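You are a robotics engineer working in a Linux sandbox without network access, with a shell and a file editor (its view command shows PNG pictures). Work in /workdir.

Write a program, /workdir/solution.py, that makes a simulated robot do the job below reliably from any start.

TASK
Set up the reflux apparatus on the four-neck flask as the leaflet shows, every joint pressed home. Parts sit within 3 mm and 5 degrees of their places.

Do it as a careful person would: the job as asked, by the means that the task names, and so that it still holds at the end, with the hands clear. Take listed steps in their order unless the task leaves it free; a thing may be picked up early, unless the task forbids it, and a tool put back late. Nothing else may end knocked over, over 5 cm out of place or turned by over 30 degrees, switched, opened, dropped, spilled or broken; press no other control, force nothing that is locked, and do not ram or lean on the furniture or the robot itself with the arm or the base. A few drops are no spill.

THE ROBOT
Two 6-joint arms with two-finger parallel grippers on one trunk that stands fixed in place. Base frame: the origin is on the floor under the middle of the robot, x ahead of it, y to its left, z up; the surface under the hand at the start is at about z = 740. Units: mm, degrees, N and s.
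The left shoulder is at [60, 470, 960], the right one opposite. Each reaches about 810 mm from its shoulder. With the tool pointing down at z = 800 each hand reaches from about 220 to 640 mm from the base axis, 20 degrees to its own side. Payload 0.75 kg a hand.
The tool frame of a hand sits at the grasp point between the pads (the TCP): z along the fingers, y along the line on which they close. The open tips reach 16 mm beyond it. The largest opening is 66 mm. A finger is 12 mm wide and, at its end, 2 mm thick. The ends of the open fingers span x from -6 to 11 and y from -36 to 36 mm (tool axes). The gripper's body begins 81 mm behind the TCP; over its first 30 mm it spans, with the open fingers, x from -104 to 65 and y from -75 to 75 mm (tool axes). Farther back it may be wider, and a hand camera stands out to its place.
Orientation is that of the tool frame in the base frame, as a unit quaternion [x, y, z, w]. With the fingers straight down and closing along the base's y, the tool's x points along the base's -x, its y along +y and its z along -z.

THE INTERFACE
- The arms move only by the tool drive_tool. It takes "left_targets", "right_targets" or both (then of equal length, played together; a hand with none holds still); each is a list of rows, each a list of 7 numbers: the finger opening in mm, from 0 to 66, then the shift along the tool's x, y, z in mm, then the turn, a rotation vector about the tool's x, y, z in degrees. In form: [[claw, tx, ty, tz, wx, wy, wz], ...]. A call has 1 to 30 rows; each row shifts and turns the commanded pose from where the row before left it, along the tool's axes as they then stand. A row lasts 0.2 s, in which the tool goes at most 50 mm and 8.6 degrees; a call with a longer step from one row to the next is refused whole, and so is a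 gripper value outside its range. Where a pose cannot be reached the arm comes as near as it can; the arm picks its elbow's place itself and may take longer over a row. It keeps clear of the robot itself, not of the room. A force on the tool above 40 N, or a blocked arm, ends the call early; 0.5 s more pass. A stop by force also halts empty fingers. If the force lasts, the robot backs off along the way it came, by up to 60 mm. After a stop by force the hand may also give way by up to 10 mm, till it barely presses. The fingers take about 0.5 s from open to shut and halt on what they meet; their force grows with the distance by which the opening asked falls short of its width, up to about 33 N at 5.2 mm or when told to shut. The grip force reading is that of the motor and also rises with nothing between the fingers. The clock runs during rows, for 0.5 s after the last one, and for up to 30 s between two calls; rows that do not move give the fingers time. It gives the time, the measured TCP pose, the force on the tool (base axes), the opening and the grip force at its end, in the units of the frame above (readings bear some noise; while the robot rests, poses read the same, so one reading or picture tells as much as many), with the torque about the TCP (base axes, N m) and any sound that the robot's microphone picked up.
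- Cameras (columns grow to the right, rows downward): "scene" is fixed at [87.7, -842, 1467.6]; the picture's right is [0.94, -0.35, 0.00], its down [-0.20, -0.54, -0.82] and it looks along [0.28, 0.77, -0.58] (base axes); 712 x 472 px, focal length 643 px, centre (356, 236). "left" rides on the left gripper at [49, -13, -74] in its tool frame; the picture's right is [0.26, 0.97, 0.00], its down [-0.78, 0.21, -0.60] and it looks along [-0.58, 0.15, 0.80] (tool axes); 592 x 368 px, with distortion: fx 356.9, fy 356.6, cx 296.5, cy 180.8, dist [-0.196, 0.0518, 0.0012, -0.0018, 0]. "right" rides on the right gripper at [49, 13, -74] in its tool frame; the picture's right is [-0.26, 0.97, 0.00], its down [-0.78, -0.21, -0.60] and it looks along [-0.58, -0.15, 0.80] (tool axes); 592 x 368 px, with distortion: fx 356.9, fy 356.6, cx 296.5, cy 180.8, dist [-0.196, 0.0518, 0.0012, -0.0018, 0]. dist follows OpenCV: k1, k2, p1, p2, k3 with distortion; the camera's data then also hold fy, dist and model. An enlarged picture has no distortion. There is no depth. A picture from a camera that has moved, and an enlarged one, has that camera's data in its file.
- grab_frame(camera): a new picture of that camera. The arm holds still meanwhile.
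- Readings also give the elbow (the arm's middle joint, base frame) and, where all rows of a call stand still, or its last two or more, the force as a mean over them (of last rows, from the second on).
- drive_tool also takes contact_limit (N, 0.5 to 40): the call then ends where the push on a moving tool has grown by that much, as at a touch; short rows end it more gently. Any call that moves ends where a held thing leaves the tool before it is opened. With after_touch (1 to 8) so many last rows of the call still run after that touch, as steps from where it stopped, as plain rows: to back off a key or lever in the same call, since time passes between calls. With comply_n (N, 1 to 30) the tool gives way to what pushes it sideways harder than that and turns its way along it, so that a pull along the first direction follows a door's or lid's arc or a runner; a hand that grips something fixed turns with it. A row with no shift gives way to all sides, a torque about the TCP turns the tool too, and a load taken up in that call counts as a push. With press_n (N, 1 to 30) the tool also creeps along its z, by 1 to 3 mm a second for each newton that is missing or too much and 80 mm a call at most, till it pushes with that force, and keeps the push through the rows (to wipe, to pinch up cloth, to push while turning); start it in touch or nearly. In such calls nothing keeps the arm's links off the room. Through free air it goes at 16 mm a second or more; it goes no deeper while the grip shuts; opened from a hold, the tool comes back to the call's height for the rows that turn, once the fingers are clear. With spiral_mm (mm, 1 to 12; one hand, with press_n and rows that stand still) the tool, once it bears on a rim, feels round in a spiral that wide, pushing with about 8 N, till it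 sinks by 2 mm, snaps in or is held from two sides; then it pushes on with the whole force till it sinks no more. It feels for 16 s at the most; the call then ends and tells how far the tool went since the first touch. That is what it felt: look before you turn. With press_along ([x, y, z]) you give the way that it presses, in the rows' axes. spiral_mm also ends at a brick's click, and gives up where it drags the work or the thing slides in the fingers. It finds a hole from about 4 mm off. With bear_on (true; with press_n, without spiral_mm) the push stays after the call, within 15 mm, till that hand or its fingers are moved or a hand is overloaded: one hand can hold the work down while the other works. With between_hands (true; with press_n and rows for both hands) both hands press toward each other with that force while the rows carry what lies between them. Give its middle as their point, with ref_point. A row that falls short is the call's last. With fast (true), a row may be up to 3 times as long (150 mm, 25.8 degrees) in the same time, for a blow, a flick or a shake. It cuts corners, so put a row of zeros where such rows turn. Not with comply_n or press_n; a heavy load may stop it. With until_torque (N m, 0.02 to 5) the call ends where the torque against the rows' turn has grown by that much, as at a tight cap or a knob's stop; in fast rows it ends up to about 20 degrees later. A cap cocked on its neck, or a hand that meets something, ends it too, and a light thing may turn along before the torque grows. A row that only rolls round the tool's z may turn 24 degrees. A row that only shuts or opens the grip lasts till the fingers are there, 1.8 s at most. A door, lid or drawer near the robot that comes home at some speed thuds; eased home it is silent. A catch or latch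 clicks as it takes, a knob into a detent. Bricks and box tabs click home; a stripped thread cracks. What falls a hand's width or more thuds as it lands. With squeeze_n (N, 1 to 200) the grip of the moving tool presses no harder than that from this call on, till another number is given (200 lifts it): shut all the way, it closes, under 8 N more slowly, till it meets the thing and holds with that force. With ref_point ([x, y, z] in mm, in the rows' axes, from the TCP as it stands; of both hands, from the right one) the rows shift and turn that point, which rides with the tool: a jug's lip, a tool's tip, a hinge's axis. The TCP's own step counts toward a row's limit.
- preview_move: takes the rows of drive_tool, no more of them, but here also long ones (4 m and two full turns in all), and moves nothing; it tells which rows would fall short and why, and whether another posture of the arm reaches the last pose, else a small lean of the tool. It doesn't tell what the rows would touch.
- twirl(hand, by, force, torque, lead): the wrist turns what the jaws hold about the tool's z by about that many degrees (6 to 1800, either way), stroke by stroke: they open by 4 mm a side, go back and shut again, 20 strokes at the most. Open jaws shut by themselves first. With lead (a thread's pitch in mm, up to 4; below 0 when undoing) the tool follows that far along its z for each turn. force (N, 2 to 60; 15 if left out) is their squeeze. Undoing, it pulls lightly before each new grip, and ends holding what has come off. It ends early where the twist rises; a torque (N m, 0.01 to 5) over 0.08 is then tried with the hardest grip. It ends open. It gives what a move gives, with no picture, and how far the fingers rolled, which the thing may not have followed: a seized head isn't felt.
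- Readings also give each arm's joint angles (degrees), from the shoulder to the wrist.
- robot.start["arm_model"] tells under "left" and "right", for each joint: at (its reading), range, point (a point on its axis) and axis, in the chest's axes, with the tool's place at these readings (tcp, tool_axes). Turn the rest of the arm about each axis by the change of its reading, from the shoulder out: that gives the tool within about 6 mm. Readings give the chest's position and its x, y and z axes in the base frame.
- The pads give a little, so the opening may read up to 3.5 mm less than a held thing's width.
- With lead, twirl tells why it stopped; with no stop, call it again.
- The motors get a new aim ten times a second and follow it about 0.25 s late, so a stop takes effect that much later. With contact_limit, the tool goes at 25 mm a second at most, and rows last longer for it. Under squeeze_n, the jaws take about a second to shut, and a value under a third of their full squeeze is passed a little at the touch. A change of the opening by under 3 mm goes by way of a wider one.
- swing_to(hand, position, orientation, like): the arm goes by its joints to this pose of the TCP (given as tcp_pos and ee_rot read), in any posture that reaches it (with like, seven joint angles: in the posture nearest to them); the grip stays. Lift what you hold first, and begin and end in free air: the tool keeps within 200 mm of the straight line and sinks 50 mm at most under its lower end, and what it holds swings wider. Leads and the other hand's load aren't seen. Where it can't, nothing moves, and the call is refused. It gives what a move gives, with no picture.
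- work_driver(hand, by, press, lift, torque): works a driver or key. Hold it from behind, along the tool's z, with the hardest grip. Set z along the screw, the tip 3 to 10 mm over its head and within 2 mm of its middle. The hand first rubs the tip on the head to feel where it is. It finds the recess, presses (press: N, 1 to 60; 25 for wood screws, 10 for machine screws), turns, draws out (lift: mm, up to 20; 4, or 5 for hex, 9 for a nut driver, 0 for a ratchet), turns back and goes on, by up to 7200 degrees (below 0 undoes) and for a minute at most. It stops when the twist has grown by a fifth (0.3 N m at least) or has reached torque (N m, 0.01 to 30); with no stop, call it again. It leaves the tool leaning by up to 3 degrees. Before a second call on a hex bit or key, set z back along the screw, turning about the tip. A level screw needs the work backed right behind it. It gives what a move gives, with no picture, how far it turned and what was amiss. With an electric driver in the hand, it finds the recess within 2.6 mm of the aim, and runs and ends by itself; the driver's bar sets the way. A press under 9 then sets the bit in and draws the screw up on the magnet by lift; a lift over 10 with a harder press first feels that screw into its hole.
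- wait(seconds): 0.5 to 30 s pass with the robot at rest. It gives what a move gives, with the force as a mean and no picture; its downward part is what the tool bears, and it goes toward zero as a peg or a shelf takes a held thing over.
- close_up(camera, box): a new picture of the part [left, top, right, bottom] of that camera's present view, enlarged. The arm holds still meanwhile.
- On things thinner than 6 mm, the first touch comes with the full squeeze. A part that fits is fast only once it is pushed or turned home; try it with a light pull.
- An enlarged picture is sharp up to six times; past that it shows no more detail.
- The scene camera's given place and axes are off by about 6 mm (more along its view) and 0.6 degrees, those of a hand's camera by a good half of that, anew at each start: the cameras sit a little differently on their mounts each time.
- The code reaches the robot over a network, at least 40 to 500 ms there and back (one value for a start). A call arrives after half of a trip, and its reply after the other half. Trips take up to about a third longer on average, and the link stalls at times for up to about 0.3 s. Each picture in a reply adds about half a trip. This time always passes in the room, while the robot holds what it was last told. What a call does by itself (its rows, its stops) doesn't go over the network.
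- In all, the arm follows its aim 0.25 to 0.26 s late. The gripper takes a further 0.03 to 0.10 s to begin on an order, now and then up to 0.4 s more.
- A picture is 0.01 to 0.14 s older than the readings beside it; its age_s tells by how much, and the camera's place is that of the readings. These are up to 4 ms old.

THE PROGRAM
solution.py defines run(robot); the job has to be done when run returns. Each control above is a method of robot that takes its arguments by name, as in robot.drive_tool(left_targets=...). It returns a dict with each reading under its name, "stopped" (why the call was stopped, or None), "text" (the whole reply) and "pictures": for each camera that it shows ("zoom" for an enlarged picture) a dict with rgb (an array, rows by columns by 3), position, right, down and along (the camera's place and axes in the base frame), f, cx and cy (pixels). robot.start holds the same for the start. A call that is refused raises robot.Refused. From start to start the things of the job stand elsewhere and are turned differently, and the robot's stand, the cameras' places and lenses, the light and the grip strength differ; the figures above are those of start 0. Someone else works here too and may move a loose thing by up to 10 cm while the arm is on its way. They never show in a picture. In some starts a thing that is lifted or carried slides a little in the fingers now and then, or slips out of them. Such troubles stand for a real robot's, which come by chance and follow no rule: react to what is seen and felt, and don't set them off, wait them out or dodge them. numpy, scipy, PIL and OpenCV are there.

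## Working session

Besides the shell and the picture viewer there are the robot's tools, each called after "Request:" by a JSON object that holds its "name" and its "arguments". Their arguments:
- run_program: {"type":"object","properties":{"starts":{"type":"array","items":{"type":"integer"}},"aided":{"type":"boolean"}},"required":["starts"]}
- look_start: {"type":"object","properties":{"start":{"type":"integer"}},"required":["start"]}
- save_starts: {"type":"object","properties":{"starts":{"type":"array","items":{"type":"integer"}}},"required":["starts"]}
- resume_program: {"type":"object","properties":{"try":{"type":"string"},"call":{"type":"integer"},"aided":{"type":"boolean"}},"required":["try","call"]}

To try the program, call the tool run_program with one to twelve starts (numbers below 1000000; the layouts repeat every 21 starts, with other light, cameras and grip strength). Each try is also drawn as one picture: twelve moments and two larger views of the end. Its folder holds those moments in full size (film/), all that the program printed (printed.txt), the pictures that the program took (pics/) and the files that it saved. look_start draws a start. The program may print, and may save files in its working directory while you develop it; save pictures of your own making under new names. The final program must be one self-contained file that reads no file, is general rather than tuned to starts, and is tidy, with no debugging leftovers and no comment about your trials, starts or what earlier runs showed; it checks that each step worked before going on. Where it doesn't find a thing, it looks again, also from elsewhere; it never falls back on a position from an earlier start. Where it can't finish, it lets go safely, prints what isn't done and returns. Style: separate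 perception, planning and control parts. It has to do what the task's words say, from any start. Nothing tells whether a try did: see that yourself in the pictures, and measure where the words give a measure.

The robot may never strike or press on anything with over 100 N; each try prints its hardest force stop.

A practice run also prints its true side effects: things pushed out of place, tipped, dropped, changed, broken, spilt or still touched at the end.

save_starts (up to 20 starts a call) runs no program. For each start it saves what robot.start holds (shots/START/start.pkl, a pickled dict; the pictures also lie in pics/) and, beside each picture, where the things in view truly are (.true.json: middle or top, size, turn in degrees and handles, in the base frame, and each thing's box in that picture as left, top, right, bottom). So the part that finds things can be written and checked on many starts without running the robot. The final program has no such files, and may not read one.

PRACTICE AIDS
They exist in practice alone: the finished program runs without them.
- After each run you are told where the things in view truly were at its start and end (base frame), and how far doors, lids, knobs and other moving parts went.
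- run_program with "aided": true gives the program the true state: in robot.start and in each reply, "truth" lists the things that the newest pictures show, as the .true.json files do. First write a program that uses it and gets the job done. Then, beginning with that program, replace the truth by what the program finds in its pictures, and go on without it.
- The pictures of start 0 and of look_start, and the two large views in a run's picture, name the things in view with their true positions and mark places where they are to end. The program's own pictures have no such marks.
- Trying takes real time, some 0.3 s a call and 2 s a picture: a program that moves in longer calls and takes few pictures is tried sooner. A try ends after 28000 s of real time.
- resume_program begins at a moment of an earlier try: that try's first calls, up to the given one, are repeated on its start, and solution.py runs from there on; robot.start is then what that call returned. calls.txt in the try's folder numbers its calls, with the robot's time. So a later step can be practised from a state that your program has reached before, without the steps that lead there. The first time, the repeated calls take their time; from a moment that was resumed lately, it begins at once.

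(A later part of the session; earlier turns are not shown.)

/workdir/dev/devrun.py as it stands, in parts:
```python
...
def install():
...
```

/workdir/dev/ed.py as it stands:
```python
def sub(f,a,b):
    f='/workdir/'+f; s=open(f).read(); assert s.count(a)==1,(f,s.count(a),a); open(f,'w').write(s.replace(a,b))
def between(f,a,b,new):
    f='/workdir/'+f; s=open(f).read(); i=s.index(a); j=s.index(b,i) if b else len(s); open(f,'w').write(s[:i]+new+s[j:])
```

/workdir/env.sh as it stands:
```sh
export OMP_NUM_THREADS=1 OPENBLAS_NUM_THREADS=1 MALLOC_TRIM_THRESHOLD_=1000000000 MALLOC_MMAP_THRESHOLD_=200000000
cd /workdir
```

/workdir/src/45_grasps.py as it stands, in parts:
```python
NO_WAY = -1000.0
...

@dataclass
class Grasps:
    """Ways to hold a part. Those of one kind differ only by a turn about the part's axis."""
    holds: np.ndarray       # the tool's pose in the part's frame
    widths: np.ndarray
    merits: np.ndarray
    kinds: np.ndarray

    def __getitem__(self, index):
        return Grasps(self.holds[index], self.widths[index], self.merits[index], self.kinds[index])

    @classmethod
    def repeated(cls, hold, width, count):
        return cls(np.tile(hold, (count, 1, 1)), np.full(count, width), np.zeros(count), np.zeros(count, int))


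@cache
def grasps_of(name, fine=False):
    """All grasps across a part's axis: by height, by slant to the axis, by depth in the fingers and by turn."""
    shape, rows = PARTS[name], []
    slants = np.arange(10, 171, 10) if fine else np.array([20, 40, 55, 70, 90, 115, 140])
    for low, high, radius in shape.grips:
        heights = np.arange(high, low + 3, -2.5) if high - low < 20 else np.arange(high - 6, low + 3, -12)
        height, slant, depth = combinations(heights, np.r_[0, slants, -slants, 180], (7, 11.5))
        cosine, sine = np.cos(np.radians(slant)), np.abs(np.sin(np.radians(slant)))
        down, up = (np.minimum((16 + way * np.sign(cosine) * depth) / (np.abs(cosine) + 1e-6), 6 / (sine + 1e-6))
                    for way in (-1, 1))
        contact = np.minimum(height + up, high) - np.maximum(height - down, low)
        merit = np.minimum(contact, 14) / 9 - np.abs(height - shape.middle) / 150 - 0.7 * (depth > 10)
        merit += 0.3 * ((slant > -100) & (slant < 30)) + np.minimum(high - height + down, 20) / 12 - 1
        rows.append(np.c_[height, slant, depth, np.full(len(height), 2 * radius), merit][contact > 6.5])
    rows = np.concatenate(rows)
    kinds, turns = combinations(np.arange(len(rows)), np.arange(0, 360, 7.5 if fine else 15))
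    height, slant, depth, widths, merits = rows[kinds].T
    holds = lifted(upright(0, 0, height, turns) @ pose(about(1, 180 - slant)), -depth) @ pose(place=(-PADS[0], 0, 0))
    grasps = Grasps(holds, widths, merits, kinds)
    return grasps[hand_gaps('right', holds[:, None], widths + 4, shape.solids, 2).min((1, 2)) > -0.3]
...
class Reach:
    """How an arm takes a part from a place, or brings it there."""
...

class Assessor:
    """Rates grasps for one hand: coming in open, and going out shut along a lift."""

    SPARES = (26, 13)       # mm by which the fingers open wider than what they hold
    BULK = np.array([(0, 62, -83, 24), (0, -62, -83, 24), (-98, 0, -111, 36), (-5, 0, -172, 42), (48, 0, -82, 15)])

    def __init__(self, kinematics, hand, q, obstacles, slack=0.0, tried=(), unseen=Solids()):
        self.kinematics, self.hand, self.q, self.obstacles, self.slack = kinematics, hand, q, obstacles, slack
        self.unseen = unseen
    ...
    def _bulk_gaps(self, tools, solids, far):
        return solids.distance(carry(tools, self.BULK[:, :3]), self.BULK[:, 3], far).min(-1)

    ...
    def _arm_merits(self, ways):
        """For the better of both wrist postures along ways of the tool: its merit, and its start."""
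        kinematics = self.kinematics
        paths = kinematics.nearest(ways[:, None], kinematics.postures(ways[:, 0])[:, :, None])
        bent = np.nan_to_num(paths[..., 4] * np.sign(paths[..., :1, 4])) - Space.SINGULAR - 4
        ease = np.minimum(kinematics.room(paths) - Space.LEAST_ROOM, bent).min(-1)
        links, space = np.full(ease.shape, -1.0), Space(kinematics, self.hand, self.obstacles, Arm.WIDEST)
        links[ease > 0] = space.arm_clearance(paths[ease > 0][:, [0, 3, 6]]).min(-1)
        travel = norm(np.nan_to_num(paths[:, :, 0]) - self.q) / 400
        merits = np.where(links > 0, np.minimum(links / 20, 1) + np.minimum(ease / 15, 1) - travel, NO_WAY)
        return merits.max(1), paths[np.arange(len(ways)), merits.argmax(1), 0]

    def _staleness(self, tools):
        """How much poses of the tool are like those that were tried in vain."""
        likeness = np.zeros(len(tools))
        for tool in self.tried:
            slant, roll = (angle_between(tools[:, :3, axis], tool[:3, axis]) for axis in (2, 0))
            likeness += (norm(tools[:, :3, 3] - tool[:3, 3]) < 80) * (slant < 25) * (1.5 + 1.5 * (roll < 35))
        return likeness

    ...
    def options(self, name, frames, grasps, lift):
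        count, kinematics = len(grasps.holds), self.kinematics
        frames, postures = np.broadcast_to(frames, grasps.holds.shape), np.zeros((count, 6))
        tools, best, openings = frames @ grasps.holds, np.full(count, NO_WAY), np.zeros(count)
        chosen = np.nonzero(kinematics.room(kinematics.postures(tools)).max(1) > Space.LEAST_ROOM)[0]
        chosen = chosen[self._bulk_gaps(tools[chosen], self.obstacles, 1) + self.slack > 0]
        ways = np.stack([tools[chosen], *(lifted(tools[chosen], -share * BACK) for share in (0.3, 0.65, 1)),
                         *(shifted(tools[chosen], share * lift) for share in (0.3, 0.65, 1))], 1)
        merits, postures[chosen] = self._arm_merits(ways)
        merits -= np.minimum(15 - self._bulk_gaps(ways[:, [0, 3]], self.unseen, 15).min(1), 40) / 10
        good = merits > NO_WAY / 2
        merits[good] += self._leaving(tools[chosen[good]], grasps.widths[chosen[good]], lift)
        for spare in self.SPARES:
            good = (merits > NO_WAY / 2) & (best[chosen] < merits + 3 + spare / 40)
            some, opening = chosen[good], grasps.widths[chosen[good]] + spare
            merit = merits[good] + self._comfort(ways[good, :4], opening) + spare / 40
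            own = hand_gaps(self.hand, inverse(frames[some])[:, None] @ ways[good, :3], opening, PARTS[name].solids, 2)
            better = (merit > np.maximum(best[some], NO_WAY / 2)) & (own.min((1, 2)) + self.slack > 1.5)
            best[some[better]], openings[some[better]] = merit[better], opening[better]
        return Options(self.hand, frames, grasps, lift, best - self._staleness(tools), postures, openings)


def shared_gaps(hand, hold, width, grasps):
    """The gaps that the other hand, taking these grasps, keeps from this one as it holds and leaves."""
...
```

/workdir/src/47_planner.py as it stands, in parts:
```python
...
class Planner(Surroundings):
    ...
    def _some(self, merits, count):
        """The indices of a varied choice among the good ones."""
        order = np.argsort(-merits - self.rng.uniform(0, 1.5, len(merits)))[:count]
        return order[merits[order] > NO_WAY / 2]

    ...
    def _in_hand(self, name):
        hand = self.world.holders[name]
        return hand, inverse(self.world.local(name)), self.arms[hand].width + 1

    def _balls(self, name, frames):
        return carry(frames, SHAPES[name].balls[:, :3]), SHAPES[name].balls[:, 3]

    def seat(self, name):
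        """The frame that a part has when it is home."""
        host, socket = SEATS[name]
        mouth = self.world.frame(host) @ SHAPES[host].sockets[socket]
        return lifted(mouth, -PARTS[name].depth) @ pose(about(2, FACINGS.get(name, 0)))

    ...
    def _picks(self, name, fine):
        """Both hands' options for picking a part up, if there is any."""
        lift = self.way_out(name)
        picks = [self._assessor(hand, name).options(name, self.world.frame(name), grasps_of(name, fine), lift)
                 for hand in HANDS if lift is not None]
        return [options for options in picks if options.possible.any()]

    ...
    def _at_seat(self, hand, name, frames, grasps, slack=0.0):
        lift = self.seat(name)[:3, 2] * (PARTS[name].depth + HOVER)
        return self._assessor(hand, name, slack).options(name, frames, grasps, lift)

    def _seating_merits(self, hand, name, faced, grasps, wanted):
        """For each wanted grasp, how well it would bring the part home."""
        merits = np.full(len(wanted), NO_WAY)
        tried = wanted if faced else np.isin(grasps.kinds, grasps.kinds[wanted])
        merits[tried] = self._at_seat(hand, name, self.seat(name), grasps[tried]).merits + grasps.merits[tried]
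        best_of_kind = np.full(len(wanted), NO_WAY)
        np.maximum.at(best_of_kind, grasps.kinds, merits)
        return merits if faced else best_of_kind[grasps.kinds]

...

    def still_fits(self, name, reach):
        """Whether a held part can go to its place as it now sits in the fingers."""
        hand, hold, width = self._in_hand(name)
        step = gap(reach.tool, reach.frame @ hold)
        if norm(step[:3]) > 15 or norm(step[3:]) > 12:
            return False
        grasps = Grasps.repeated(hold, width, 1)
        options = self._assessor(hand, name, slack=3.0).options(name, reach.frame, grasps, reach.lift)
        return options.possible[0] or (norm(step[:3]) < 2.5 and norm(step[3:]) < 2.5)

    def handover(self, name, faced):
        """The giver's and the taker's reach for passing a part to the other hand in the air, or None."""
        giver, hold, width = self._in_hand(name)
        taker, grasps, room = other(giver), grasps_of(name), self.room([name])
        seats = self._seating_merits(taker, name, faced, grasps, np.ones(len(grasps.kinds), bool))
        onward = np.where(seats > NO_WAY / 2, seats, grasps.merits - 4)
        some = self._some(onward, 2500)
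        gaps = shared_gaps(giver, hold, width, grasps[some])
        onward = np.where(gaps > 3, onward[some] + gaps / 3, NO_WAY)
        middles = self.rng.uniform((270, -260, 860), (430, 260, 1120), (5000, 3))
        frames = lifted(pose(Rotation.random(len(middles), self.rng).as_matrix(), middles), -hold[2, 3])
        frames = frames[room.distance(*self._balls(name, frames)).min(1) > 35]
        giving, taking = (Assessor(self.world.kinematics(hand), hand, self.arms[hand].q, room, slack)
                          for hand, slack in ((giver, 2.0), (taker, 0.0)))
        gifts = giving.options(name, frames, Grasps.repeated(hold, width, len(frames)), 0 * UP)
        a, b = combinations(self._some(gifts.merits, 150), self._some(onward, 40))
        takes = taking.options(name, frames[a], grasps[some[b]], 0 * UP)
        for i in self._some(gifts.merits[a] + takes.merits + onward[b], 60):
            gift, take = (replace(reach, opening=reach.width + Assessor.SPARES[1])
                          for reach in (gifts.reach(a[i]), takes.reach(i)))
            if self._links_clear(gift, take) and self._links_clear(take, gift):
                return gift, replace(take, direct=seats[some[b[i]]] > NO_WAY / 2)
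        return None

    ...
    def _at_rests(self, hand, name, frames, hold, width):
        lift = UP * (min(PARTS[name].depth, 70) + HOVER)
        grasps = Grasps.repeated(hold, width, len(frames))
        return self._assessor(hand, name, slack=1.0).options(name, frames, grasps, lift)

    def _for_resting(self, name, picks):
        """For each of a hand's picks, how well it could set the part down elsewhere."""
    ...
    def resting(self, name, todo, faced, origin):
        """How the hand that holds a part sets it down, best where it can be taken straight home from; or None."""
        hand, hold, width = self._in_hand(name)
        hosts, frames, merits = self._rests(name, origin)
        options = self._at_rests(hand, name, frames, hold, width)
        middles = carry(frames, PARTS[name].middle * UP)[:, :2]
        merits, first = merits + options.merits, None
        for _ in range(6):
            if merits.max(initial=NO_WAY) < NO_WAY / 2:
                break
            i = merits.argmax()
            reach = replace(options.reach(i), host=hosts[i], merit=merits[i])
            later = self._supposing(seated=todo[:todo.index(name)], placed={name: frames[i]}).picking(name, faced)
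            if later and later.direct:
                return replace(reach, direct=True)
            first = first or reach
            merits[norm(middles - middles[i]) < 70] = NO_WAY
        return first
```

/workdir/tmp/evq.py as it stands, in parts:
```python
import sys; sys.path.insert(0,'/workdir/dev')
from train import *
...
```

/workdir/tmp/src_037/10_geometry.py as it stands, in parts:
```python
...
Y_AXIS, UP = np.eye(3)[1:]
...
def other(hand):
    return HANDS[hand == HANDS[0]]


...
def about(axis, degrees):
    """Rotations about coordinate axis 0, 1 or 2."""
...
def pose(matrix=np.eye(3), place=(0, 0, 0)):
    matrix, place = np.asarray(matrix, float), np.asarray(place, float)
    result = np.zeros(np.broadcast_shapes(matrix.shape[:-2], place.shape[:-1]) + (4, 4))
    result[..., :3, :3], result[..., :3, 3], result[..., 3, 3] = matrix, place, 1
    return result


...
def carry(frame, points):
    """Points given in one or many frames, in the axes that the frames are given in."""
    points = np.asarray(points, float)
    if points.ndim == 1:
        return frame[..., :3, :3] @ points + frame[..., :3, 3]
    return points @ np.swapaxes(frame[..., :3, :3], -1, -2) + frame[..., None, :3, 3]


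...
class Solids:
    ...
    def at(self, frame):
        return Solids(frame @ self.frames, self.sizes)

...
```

```bash
cd /workdir; . ./env.sh; sed -n '/def postures/,/def nearest/p' src/20_kinematics.py; sed -n '/def loosen/,/def widen/p;/def absorb/,$p' src/35_world.py | head -150; grep -n "\.postures\[\|\.merits\|\.best(\|\.reach(" src/4*.py src/7*.py | cut -c1-170
```

```text
    def postures(self, tool):
        """Both wrist postures for tool poses, shape (..., 2, 6); NaN out of reach."""
        tool = inverse(self.base) @ tool
        reach = tool[..., :3, 3] - self.hand * tool[..., :3, 2]
        span = norm(reach)
        with np.errstate(invalid='ignore'):
            lift = np.arccos((self.upper ** 2 + span ** 2 - self.fore ** 2) / (2 * self.upper * span))
            bend = np.arccos((span ** 2 - self.upper ** 2 - self.fore ** 2) / (2 * self.upper * self.fore))
        q0 = heading(reach)
        q1 = np.degrees(np.arctan2(norm(reach[..., :2]), reach[..., 2]) - lift) - self.crank
        q2 = np.degrees(bend) + self.crank
        rest = np.swapaxes(about(2, q0) @ about(1, q1 + q2), -1, -2) @ tool[..., :3, :3]
        q3 = heading(rest[..., 2])
        q4 = np.degrees(np.arctan2(norm(rest[..., :2, 2]), rest[..., 2, 2]))
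        q5 = np.degrees(np.arctan2(rest[..., 2, 1], -rest[..., 2, 0]))
        both = [np.stack([q0, q1, q2, q3, q4, q5], -1), np.stack([q0, q1, q2, q3 + 180, -q4, q5 + 180], -1)]
        return wrapped(np.stack(both, -2) - self.offset)

    def nearest(self, tool, q):
    def loosen(self, key, spread, pivot=pose()):
        """Allows for a change by the spread: for a thing, along and about the axes of a pivot in its frame."""
        axes = pivot[:3, :3]
        move = np.block([[axes, np.radians(np.cross(pivot[:3, 3], axes.T).T)], [0 * axes, axes]]) * spread
        self.covariance[np.ix_(self.slots[key], self.slots[key])] += move @ move.T

    def forget(self, name):
        self.anchors.pop(name, None)
        self.holders.pop(name, None)
        self.seated.discard(name)

    def _values(self, key, state):
        return (self.mean if state is None else state)[..., self.slots[key]]

    def kinematics(self, hand, state=None):
        return self.nominal[hand].corrected(self._values((hand, 'base'), state), self._values((hand, 'joints'), state))

    def mount(self, hand, state=None):
        return displaced(self.cameras[hand], self._values((hand, 'camera'), state))

    def eye(self, camera, postures, state=None):
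        if camera == 'scene':
            return displaced(self.cameras[camera], self._values(camera, state))
        return self.kinematics(camera, state).forward(postures[camera]) @ self.mount(camera, state)

    def local(self, name, state=None):
        """A thing's frame in the axes of its anchor; a round part's turn about its axis is left alone."""
        turns = name in FACINGS or name in FURNITURE
        return displaced(self.anchors[name], self._values(name, state) * (1, 1, 1, 1, 1, turns))

    def frame(self, name, postures=None, state=None):
        hand, local = self.holders[name], self.local(name, state)
        if name in self.seated:
            return self.local('stand', state) @ local
        return self.kinematics(hand, state).forward(postures[hand]) @ local if hand else local

    def doubt(self, function):
        """The covariance of a function of the state."""
        values = function(self.mean + 0.01 * np.eye(len(self.mean) + 1)[:, 1:])
        slopes = 100 * (values[1:] - values[0])
        return slopes.T @ self.covariance @ slopes

    def solids(self, postures, without=()):
        return sum((SHAPES[name].solids.at(self.frame(name, postures)) for name in self.anchors if name not in without),
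                   self.clutter)

    def screens(self, camera, postures, openings, without=()):
        """Whatever can hide something from a camera."""
        solids = self.solids(postures, without)
        for hand in HANDS:
            kinematics, q = self.kinematics(hand), postures[hand]
            gripper = (finger_solids if hand == camera else gripper_solids)(hand, openings[hand])
            solids += gripper.at(kinematics.forward(q)) + link_solids(kinematics, q)
        return solids

    def _sightings(self, views, names, state):
        """Each view with each thing, the thing's pose in the camera, and that pose's slopes by the state."""
        states = state + 0.01 * np.eye(len(state) + 1)[:, 1:]
        for i, view in enumerate(views):
            shake = states[:, len(self.mean) + 6 * i:][:, :6]
            eyes = displaced(self.eye(view.picture.camera, view.postures, states), shake)
            for name in names:
                if view.picture.shows(carry(inverse(eyes[0]) @ self.frame(name, view.postures, state),
                                            SHAPES[name].mark_points), -40).any():
                    relative = inverse(eyes) @ self.frame(name, view.postures, states)
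                    step = 100 * (inverse(relative[0]) @ relative[1:] - np.eye(4))
                    slopes = np.c_[step[:, :3, 3], np.degrees(step[:, [2, 0, 1], [1, 2, 0]])].T
                    yield (i, name), eyes[0], relative[0], slopes

    def _pull(self, lines, relative):
        """The normal equations by which lines displace a thing, weakened by the misfit."""
        seen, normals = carry(relative, lines[:, :3]), lines[:, 3:5]
        offsets = (normals * seen[:, :2]).sum(1) / seen[:, 2]
        push = np.c_[normals, -offsets] / seen[:, 2:] @ relative[:3, :3]
        slopes = np.c_[push, np.radians(np.cross(lines[:, :3], push))]
        weighted = slopes.T * lines[:, 6]
        normal = weighted @ slopes
        weaken = np.linalg.inv(np.eye(6) + normal * np.square(self.MISFIT))
        return weaken @ normal, weaken @ weighted @ (lines[:, 5] - offsets)

    @staticmethod
    def _mark_doubts(shape, covariance):
        """By how many mm a thing's marks may lie off, for a covariance of its pose."""
        levers = np.radians(np.cross(np.eye(3), shape.mark_points[:, None]))
        slopes = np.concatenate([np.broadcast_to(np.eye(3), levers.shape), levers], 1)
        return np.sqrt(np.einsum('nik,ij,njk->n', slopes, covariance, slopes))

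    def _outline(self, view, eye, name, relative):
        screens = self.screens(view.picture.camera, view.postures, view.openings)
        return visible_outline(view.picture, eye, SHAPES[name], eye @ relative, screens)

    def _grope(self, name, views, state, spread, normal):
        """The change of a thing's estimate, within a spread, that lays its outline best on the views' edges."""
        maps, slot, rng = [], self.slots[name], np.random.default_rng(0)
        for (i, _), eye, relative, slopes in self._sightings(views, [name], state):
            outline = self._outline(views[i], eye, name, relative)
            if len(outline[0]) > 5:
                maps.append((EdgeMap(views[i].picture, relative, *outline), slopes[:, slot].T))
        changes, axes = np.zeros((1, 6)), np.linalg.cholesky(spread).T
        for slack, width in ((1.2, 1.6), (0.8, 0.5), (0.6, 0.2), (0.5, 0.08)):
            scatter = rng.normal(size=(1500, 6)) @ axes * width * rng.uniform(0.3, 1, (1500, 1))
            changes = np.r_[changes, changes[rng.integers(len(changes), size=len(scatter))] + scatter]
            merits = sum(edges.merits(changes @ slopes, slack) for edges, slopes in maps)
            merits = merits / 3 - 3 * np.log1p(((changes @ normal) * changes).sum(1) / 6)
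            changes = changes[np.argsort(-merits)[:25]]
        return changes[0]

    def absorb(self, views, edges=True, names=None, sought=None):
    def absorb(self, views, edges=True, names=None, sought=None):
        """Corrects the estimate by the marks, and then by the edges, that these views show."""
        """Corrects the estimate by the marks, and then by the edges, that these views show."""
        prior = np.r_[self.mean, np.zeros(6 * len(views))]
        prior = np.r_[self.mean, np.zeros(6 * len(views))]
        covariance = block_diag(self.covariance, np.diag(np.tile(np.square(self.SHAKE), len(views))))
        covariance = block_diag(self.covariance, np.diag(np.tile(np.square(self.SHAKE), len(views))))
        information, state, doubts, outlines = np.linalg.inv(covariance), prior.copy(), {}, {}
        information, state, doubts, outlines = np.linalg.inv(covariance), prior.copy(), {}, {}
        for share, reach in [(share, 0) for share in self.MARK_ROUNDS] + [(0, r) for r in self.EDGE_ROUNDS * edges]:
        for share, reach in [(share, 0) for share in self.MARK_ROUNDS] + [(0, r) for r in self.EDGE_ROUNDS * edges]:
            normal, pull = information.copy(), information @ (prior - state)
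            normal, pull = information.copy(), information @ (prior - state)
            for key, eye, relative, slopes in self._sightings(views, names or self.anchors, state):
            for key, eye, relative, slopes in self._sightings(views, names or self.anchors, state):
                view, name, shape = views[key[0]], key[1], SHAPES[key[1]]
                view, name, shape = views[key[0]], key[1], SHAPES[key[1]]
                if key not in doubts:
                if key not in doubts:
                    doubts[key] = self._mark_doubts(shape, slopes @ covariance @ slopes.T)
                    doubts[key] = self._mark_doubts(shape, slopes @ covariance @ slopes.T)
                lines = view.marks.of(shape).lines(shape, relative, share * doubts[key])
                lines = view.marks.of(shape).lines(shape, relative, share * doubts[key])
                marked = len(lines) and name != 'leaflet'
                marked = len(lines) and name != 'leaflet'
                if reach and (marked or self.holders[name] or name in ('stand', sought, *self.seated)):
                if reach and (marked or self.holders[name] or name in ('stand', sought, *self.seated)):
                    if key not in outlines:
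                    if key not in outlines:
                        outlines[key] = self._outline(view, eye, name, relative)
                        outlines[key] = self._outline(view, eye, name, relative)
                    if len(outlines[key][0]):
                    if len(outlines[key][0]):
                        lines = np.r_[lines, edge_lines(view.picture, relative, *outlines[key], reach)]
                        lines = np.r_[lines, edge_lines(view.picture, relative, *outlines[key], reach)]
                weight, force = self._pull(lines, relative)
                weight, force = self._pull(lines, relative)
                normal += slopes.T @ (weight + weight.T) / 2 @ slopes
                normal += slopes.T @ (weight + weight.T) / 2 @ slopes
                pull += slopes.T @ force
                pull += slopes.T @ force
            state += np.linalg.solve(normal, pull)
src/45_grasps.py:15:        return Grasps(self.holds[index], self.widths[index], self.merits[index], self.kinds[index])
src/45_grasps.py:77:        return self.merits > NO_WAY / 2
src/45_grasps.py:81:                     self.postures[i], self.lift, self.merits[i] + more)
src/45_grasps.py:84:        total = self.merits + more
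src/45_grasps.py:87:        return self.reach(total.argmax(), (total - self.merits)[total.argmax()])
src/47_planner.py:246:        merits[tried] = self._at_seat(hand, name, self.seat(name), grasps[tried]).merits + grasps.merits[tried]
src/47_planner.py:255:        reach = self._at_seat(hand, name, frames, Grasps.repeated(hold, width, len(frames)), slack=2.0).best()
src/47_planner.py:262:        onward, takers = np.zeros(len(picks.merits)), self._some(seats, 150)
src/47_planner.py:263:        for i in self._some(picks.merits + picks.grasps.merits, 25):
src/47_planner.py:266:        return onward + picks.grasps.merits
src/47_planner.py:273:            found = [options.best(self._seating_merits(options.hand, name, faced, options.grasps, options.possible)
src/47_planner.py:277:        found = [options.best(self._for_passing(name, faced, options)) for options in picks]
src/47_planner.py:295:        onward = np.where(seats > NO_WAY / 2, seats, grasps.merits - 4)
src/47_planner.py:305:        a, b = combinations(self._some(gifts.merits, 150), self._some(onward, 40))
src/47_planner.py:307:        for i in self._some(gifts.merits[a] + takes.merits + onward[b], 60):
src/47_planner.py:309:                          for reach in (gifts.reach(a[i]), takes.reach(i)))
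src/47_planner.py:363:        onward = np.full(len(picks.merits), -30.0)
src/47_planner.py:364:        for i in self._some(picks.merits + picks.grasps.merits, 16):
src/47_planner.py:366:            onward[i] = np.sort(np.r_[[-25.0] * 4, np.maximum(options.merits + merits, -25)])[-4:].mean()
src/47_planner.py:367:        return onward + picks.grasps.merits
src/47_planner.py:375:        merits, first = merits + options.merits, None
src/47_planner.py:380:            reach = replace(options.reach(i), host=hosts[i], merit=merits[i])
```

```bash
cd /workdir; . ./env.sh; grep -n -A9 "def estimate" src/35_world.py | head -24; grep -n -A5 "^def displaced\|^def gap" src/10_geometry.py; python3 - <<'E'
import sys; sys.path.insert(0,'/workdir/dev')
from ed import *
p='src/45_grasps.py'
between(p,'@dataclass\nclass Options:','class Assessor:','''@dataclass
class Options:
    """Grasps of a part in places, rated for one hand with its wrist bent one way and the other."""
    hand: str
    frames: np.ndarray
    grasps: Grasps
    lift: np.ndarray
    ratings: np.ndarray
    postures: np.ndarray
    openings: np.ndarray

    @property
    def merits(self):
        return self.ratings.max(1)

    @property
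    def possible(self):
        return self.merits > NO_WAY / 2

    def plus(self, more):
        return replace(self, ratings=self.ratings + more)

    def reach(self, i):
        return Reach(self.hand, self.frames[i], self.grasps.holds[i], self.grasps.widths[i], self.openings[i],
                     self.postures[i, self.ratings[i].argmax()], self.lift, self.ratings[i].max())

    def best(self):
        return self.reach(self.merits.argmax()) if self.possible.any() else None


def turnover(name, holds):
    """The cost of bending the wrist over with a part, which may then swing in the fingers or slip from them."""
    return 0.4 + np.maximum(np.abs(carry(holds, PADS)[..., 2] - PARTS[name].middle) / 25 - 1, 0)


''')
sub(p,'''"""For the better of both wrist postures along ways of the tool: its merit, and its start."""''','''"""For both bends of the wrist along ways of the tool: the merits, and the first postures."""''')
sub(p,'''        merits = np.where(links > 0, np.minimum(links / 20, 1) + np.minimum(ease / 15, 1) - travel, NO_WAY)
        return merits.max(1), paths[np.arange(len(ways)), merits.argmax(1), 0]''','''        merits = np.minimum(links / 20, 1) + np.minimum(ease / 15, 1) - travel
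        return np.where(links > 0, merits, NO_WAY), paths[:, :, 0]''')
sub(p,'''        frames, postures = np.broadcast_to(frames, grasps.holds.shape), np.zeros((count, 6))
''','''        frames = np.broadcast_to(frames, grasps.holds.shape)
        bends, postures = np.zeros((count, 2)), np.zeros((count, 2, 6))
''')
sub(p,'''        merits, postures[chosen] = self._arm_merits(ways)
        merits -= np.minimum(15 - self._bulk_gaps(ways[:, [0, 3]], self.unseen, 15).min(1), 40) / 10
''','''        bends[chosen], postures[chosen] = self._arm_merits(ways)
        trespass = np.minimum(15 - self._bulk_gaps(ways[:, [0, 3]], self.unseen, 15).min(1), 40)
        merits = bends[chosen].max(1) - trespass / 10
''')
sub(p,'''        return Options(self.hand, frames, grasps, lift, best - self._staleness(tools), postures, openings)''','''        ratings = bends + (best - self._staleness(tools) - bends.max(1))[:, None]
        return Options(self.hand, frames, grasps, lift, ratings, postures, openings)''')
p='src/47_planner.py'
sub(p,'''    def _balls(self, name, frames):''','''    def _carrying(self, name, options):
        """Options for a held part, of which those count less that bend the wrist over."""
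        hand, hold, _ = self._in_hand(name)
        return options.plus(-turnover(name, hold) * (self.arms[hand].q[4] * np.array([1, -1]) < 0))

    def _balls(self, name, frames):''')
between(p,'    def _seating_merits(','    def still_fits(','''    def _seating_ratings(self, hand, name, faced, grasps, wanted=None):
        """For each wanted grasp, taken with either bend of the wrist, how well it would bring the part home."""
        wanted = np.ones(len(grasps.kinds), bool) if wanted is None else wanted
        ratings, best_of_kind = np.full((2, len(wanted), 2), NO_WAY)
        tried = wanted if faced else np.isin(grasps.kinds, grasps.kinds[wanted])
        ratings[tried] = self._at_seat(hand, name, self.seat(name), grasps[tried]).ratings + grasps.merits[tried, None]
        ratings = np.maximum(ratings, ratings[:, ::-1] - turnover(name, grasps.holds)[:, None])
        np.maximum.at(best_of_kind, grasps.kinds, ratings)
        return ratings if faced else best_of_kind[grasps.kinds]

    def seating(self, name, faced):
        """How the hand that holds a part brings it home, or None."""
        hand, hold, width = self._in_hand(name)
        frames = self.seat(name) @ pose(about(2, np.arange(0, 1 if faced else 360, 5)))
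        options = self._at_seat(hand, name, frames, Grasps.repeated(hold, width, len(frames)), slack=2.0)
        reach = self._carrying(name, options).best()
        return reach and replace(reach, host=SEATS[name][0], direct=True)

    def _for_passing(self, name, faced, picks):
        """For each of a hand's picks, how well the other hand could take over and bring the part home."""
        grasps = grasps_of(name)
        seats = self._seating_ratings(other(picks.hand), name, faced, grasps).max(1)
        onward, takers = np.zeros(len(picks.merits)), self._some(seats, 150)
        for i in self._some(picks.merits + picks.grasps.merits, 25):
            gaps = shared_gaps(picks.hand, picks.grasps.holds[i], picks.grasps.widths[i], grasps[takers])
            onward[i] = np.max((seats[takers] + gaps / 3)[gaps > 2], initial=0)
        return (onward + picks.grasps.merits)[:, None]

    def picking(self, name, faced, homeward=True):
        """How to pick a part up, best so that the same grasp brings it home, or else aside; or None."""
        picks = []
        for fine in (False, True):
            picks = self._picks(name, fine) or picks
            found = [options.plus(self._seating_ratings(options.hand, name, faced, options.grasps, options.possible)
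                                  if homeward else self._for_resting(name, options)).best() for options in picks]
            if any(found):
                return replace(max(filter(None, found), key=lambda reach: reach.merit), direct=homeward)
        found = [options.plus(self._for_passing(name, faced, options)).best() for options in picks]
        return max(found, key=lambda reach: reach.merit, default=None)

''')
sub(p,'''        seats = self._seating_merits(taker, name, faced, grasps, np.ones(len(grasps.kinds), bool))
        onward = np.where(seats > NO_WAY / 2, seats, grasps.merits - 4)
''','''        bends = self._seating_ratings(taker, name, faced, grasps)
        seats = bends.max(1)
        onward = np.where(seats > NO_WAY / 2, seats, grasps.merits - 4)
''')
sub(p,'''        gifts = giving.options(name, frames, Grasps.repeated(hold, width, len(frames)), 0 * UP)
''','''        gifts = self._carrying(name, giving.options(name, frames, Grasps.repeated(hold, width, len(frames)), 0 * UP))
''')
sub(p,'''        takes = taking.options(name, frames[a], grasps[some[b]], 0 * UP)
''','''        takes = taking.options(name, frames[a], grasps[some[b]], 0 * UP).plus((bends - seats[:, None])[some[b]])
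''')
sub(p,'''[-4:].mean()
        return onward + picks.grasps.merits''','''[-4:].mean()
        return (onward + picks.grasps.merits)[:, None]''')
sub(p,"        options = self._at_rests(hand, name, frames, hold, width)\n","        options = self._carrying(name, self._at_rests(hand, name, frames, hold, width))\n")
E
grep -n "_seating_merits" src/*.py dev/*.py | cut -c1-100; awk 'length>120' src/[0-7]*.py
```

```text
74:    def estimate(self):
75-        return self.mean.copy(), self.covariance.copy()
76-
77-    @estimate.setter
78:    def estimate(self, values):
79-        self.mean, self.covariance = (some.copy() for some in values)
80-
81-    def widen(self):
82-        """Keeps the estimate but gives up the trust in it, so that the same views can be used again."""
83-        self.covariance = np.diag(self.spreads ** 2)
84-
85-    def _reset(self, key, spread):
86-        slot = self.slots[key]
87-        self.mean[slot] = self.covariance[slot] = self.covariance[:, slot] = 0
75:def displaced(frame, step):
76-    """The frame shifted by step[:3] and turned by step[3:], in its own axes."""
77-    step = np.asarray(step, float)
78-    return frame @ pose(rotation(step[..., 3:]), step[..., :3])
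79-
80-
81:def gap(start, end):
82-    """The step that nudges the frame start onto the frame end."""
83-    turn = end[..., :3, :3] @ np.swapaxes(start[..., :3, :3], -1, -2)
84-    return np.concatenate([end[..., :3, 3] - start[..., :3, 3], turn_of(turn)], -1)
85-
86-
```

```bash
cd /workdir && . ./env.sh && tail -5 tmp/e.log && ps aux | grep -c train.py && wc -l src/*.py && python3 -c "import sys; sys.path.insert(0,'/workdir/dev'); import devrun; devrun.install()" && echo smoke ok
```

```text
9000 2315 0.419 held 0.82 seated 0.92 inverted 0.86 recall 0.909 median 1.17 p90 3.24 false/pic 3.36
12000 3032 0.407 held 0.82 seated 0.92 inverted 0.86 recall 0.909 median 1.13 p90 3.17 false/pic 3.36
15000 3880 0.388 held 0.86 seated 0.93 inverted 0.86 recall 0.917 median 1.17 p90 3.17 false/pic 3.24
18001 4432 0.371 held 0.82 seated 0.93 inverted 0.86 recall 0.917 median 1.14 p90 3.07 false/pic 3.36
21000 5354 0.351 held 0.85 seated 0.94 inverted 0.86 recall 0.919 median 1.17 p90 3.09 false/pic 2.96
3
    14 src/00_head.py
   188 src/10_geometry.py
   190 src/15_shapes.py
    99 src/20_kinematics.py
    61 src/22_body.py
   133 src/30_pictures.py
   116 src/32_marks.py
   276 src/35_world.py
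   102 src/37_search.py
   107 src/38_watch.py
   116 src/40_space.py
   181 src/45_grasps.py
   394 src/47_planner.py
   174 src/60_arm.py
   559 src/70_job.py
  3337 src/95_network.py
  6047 total
smoke ok
```

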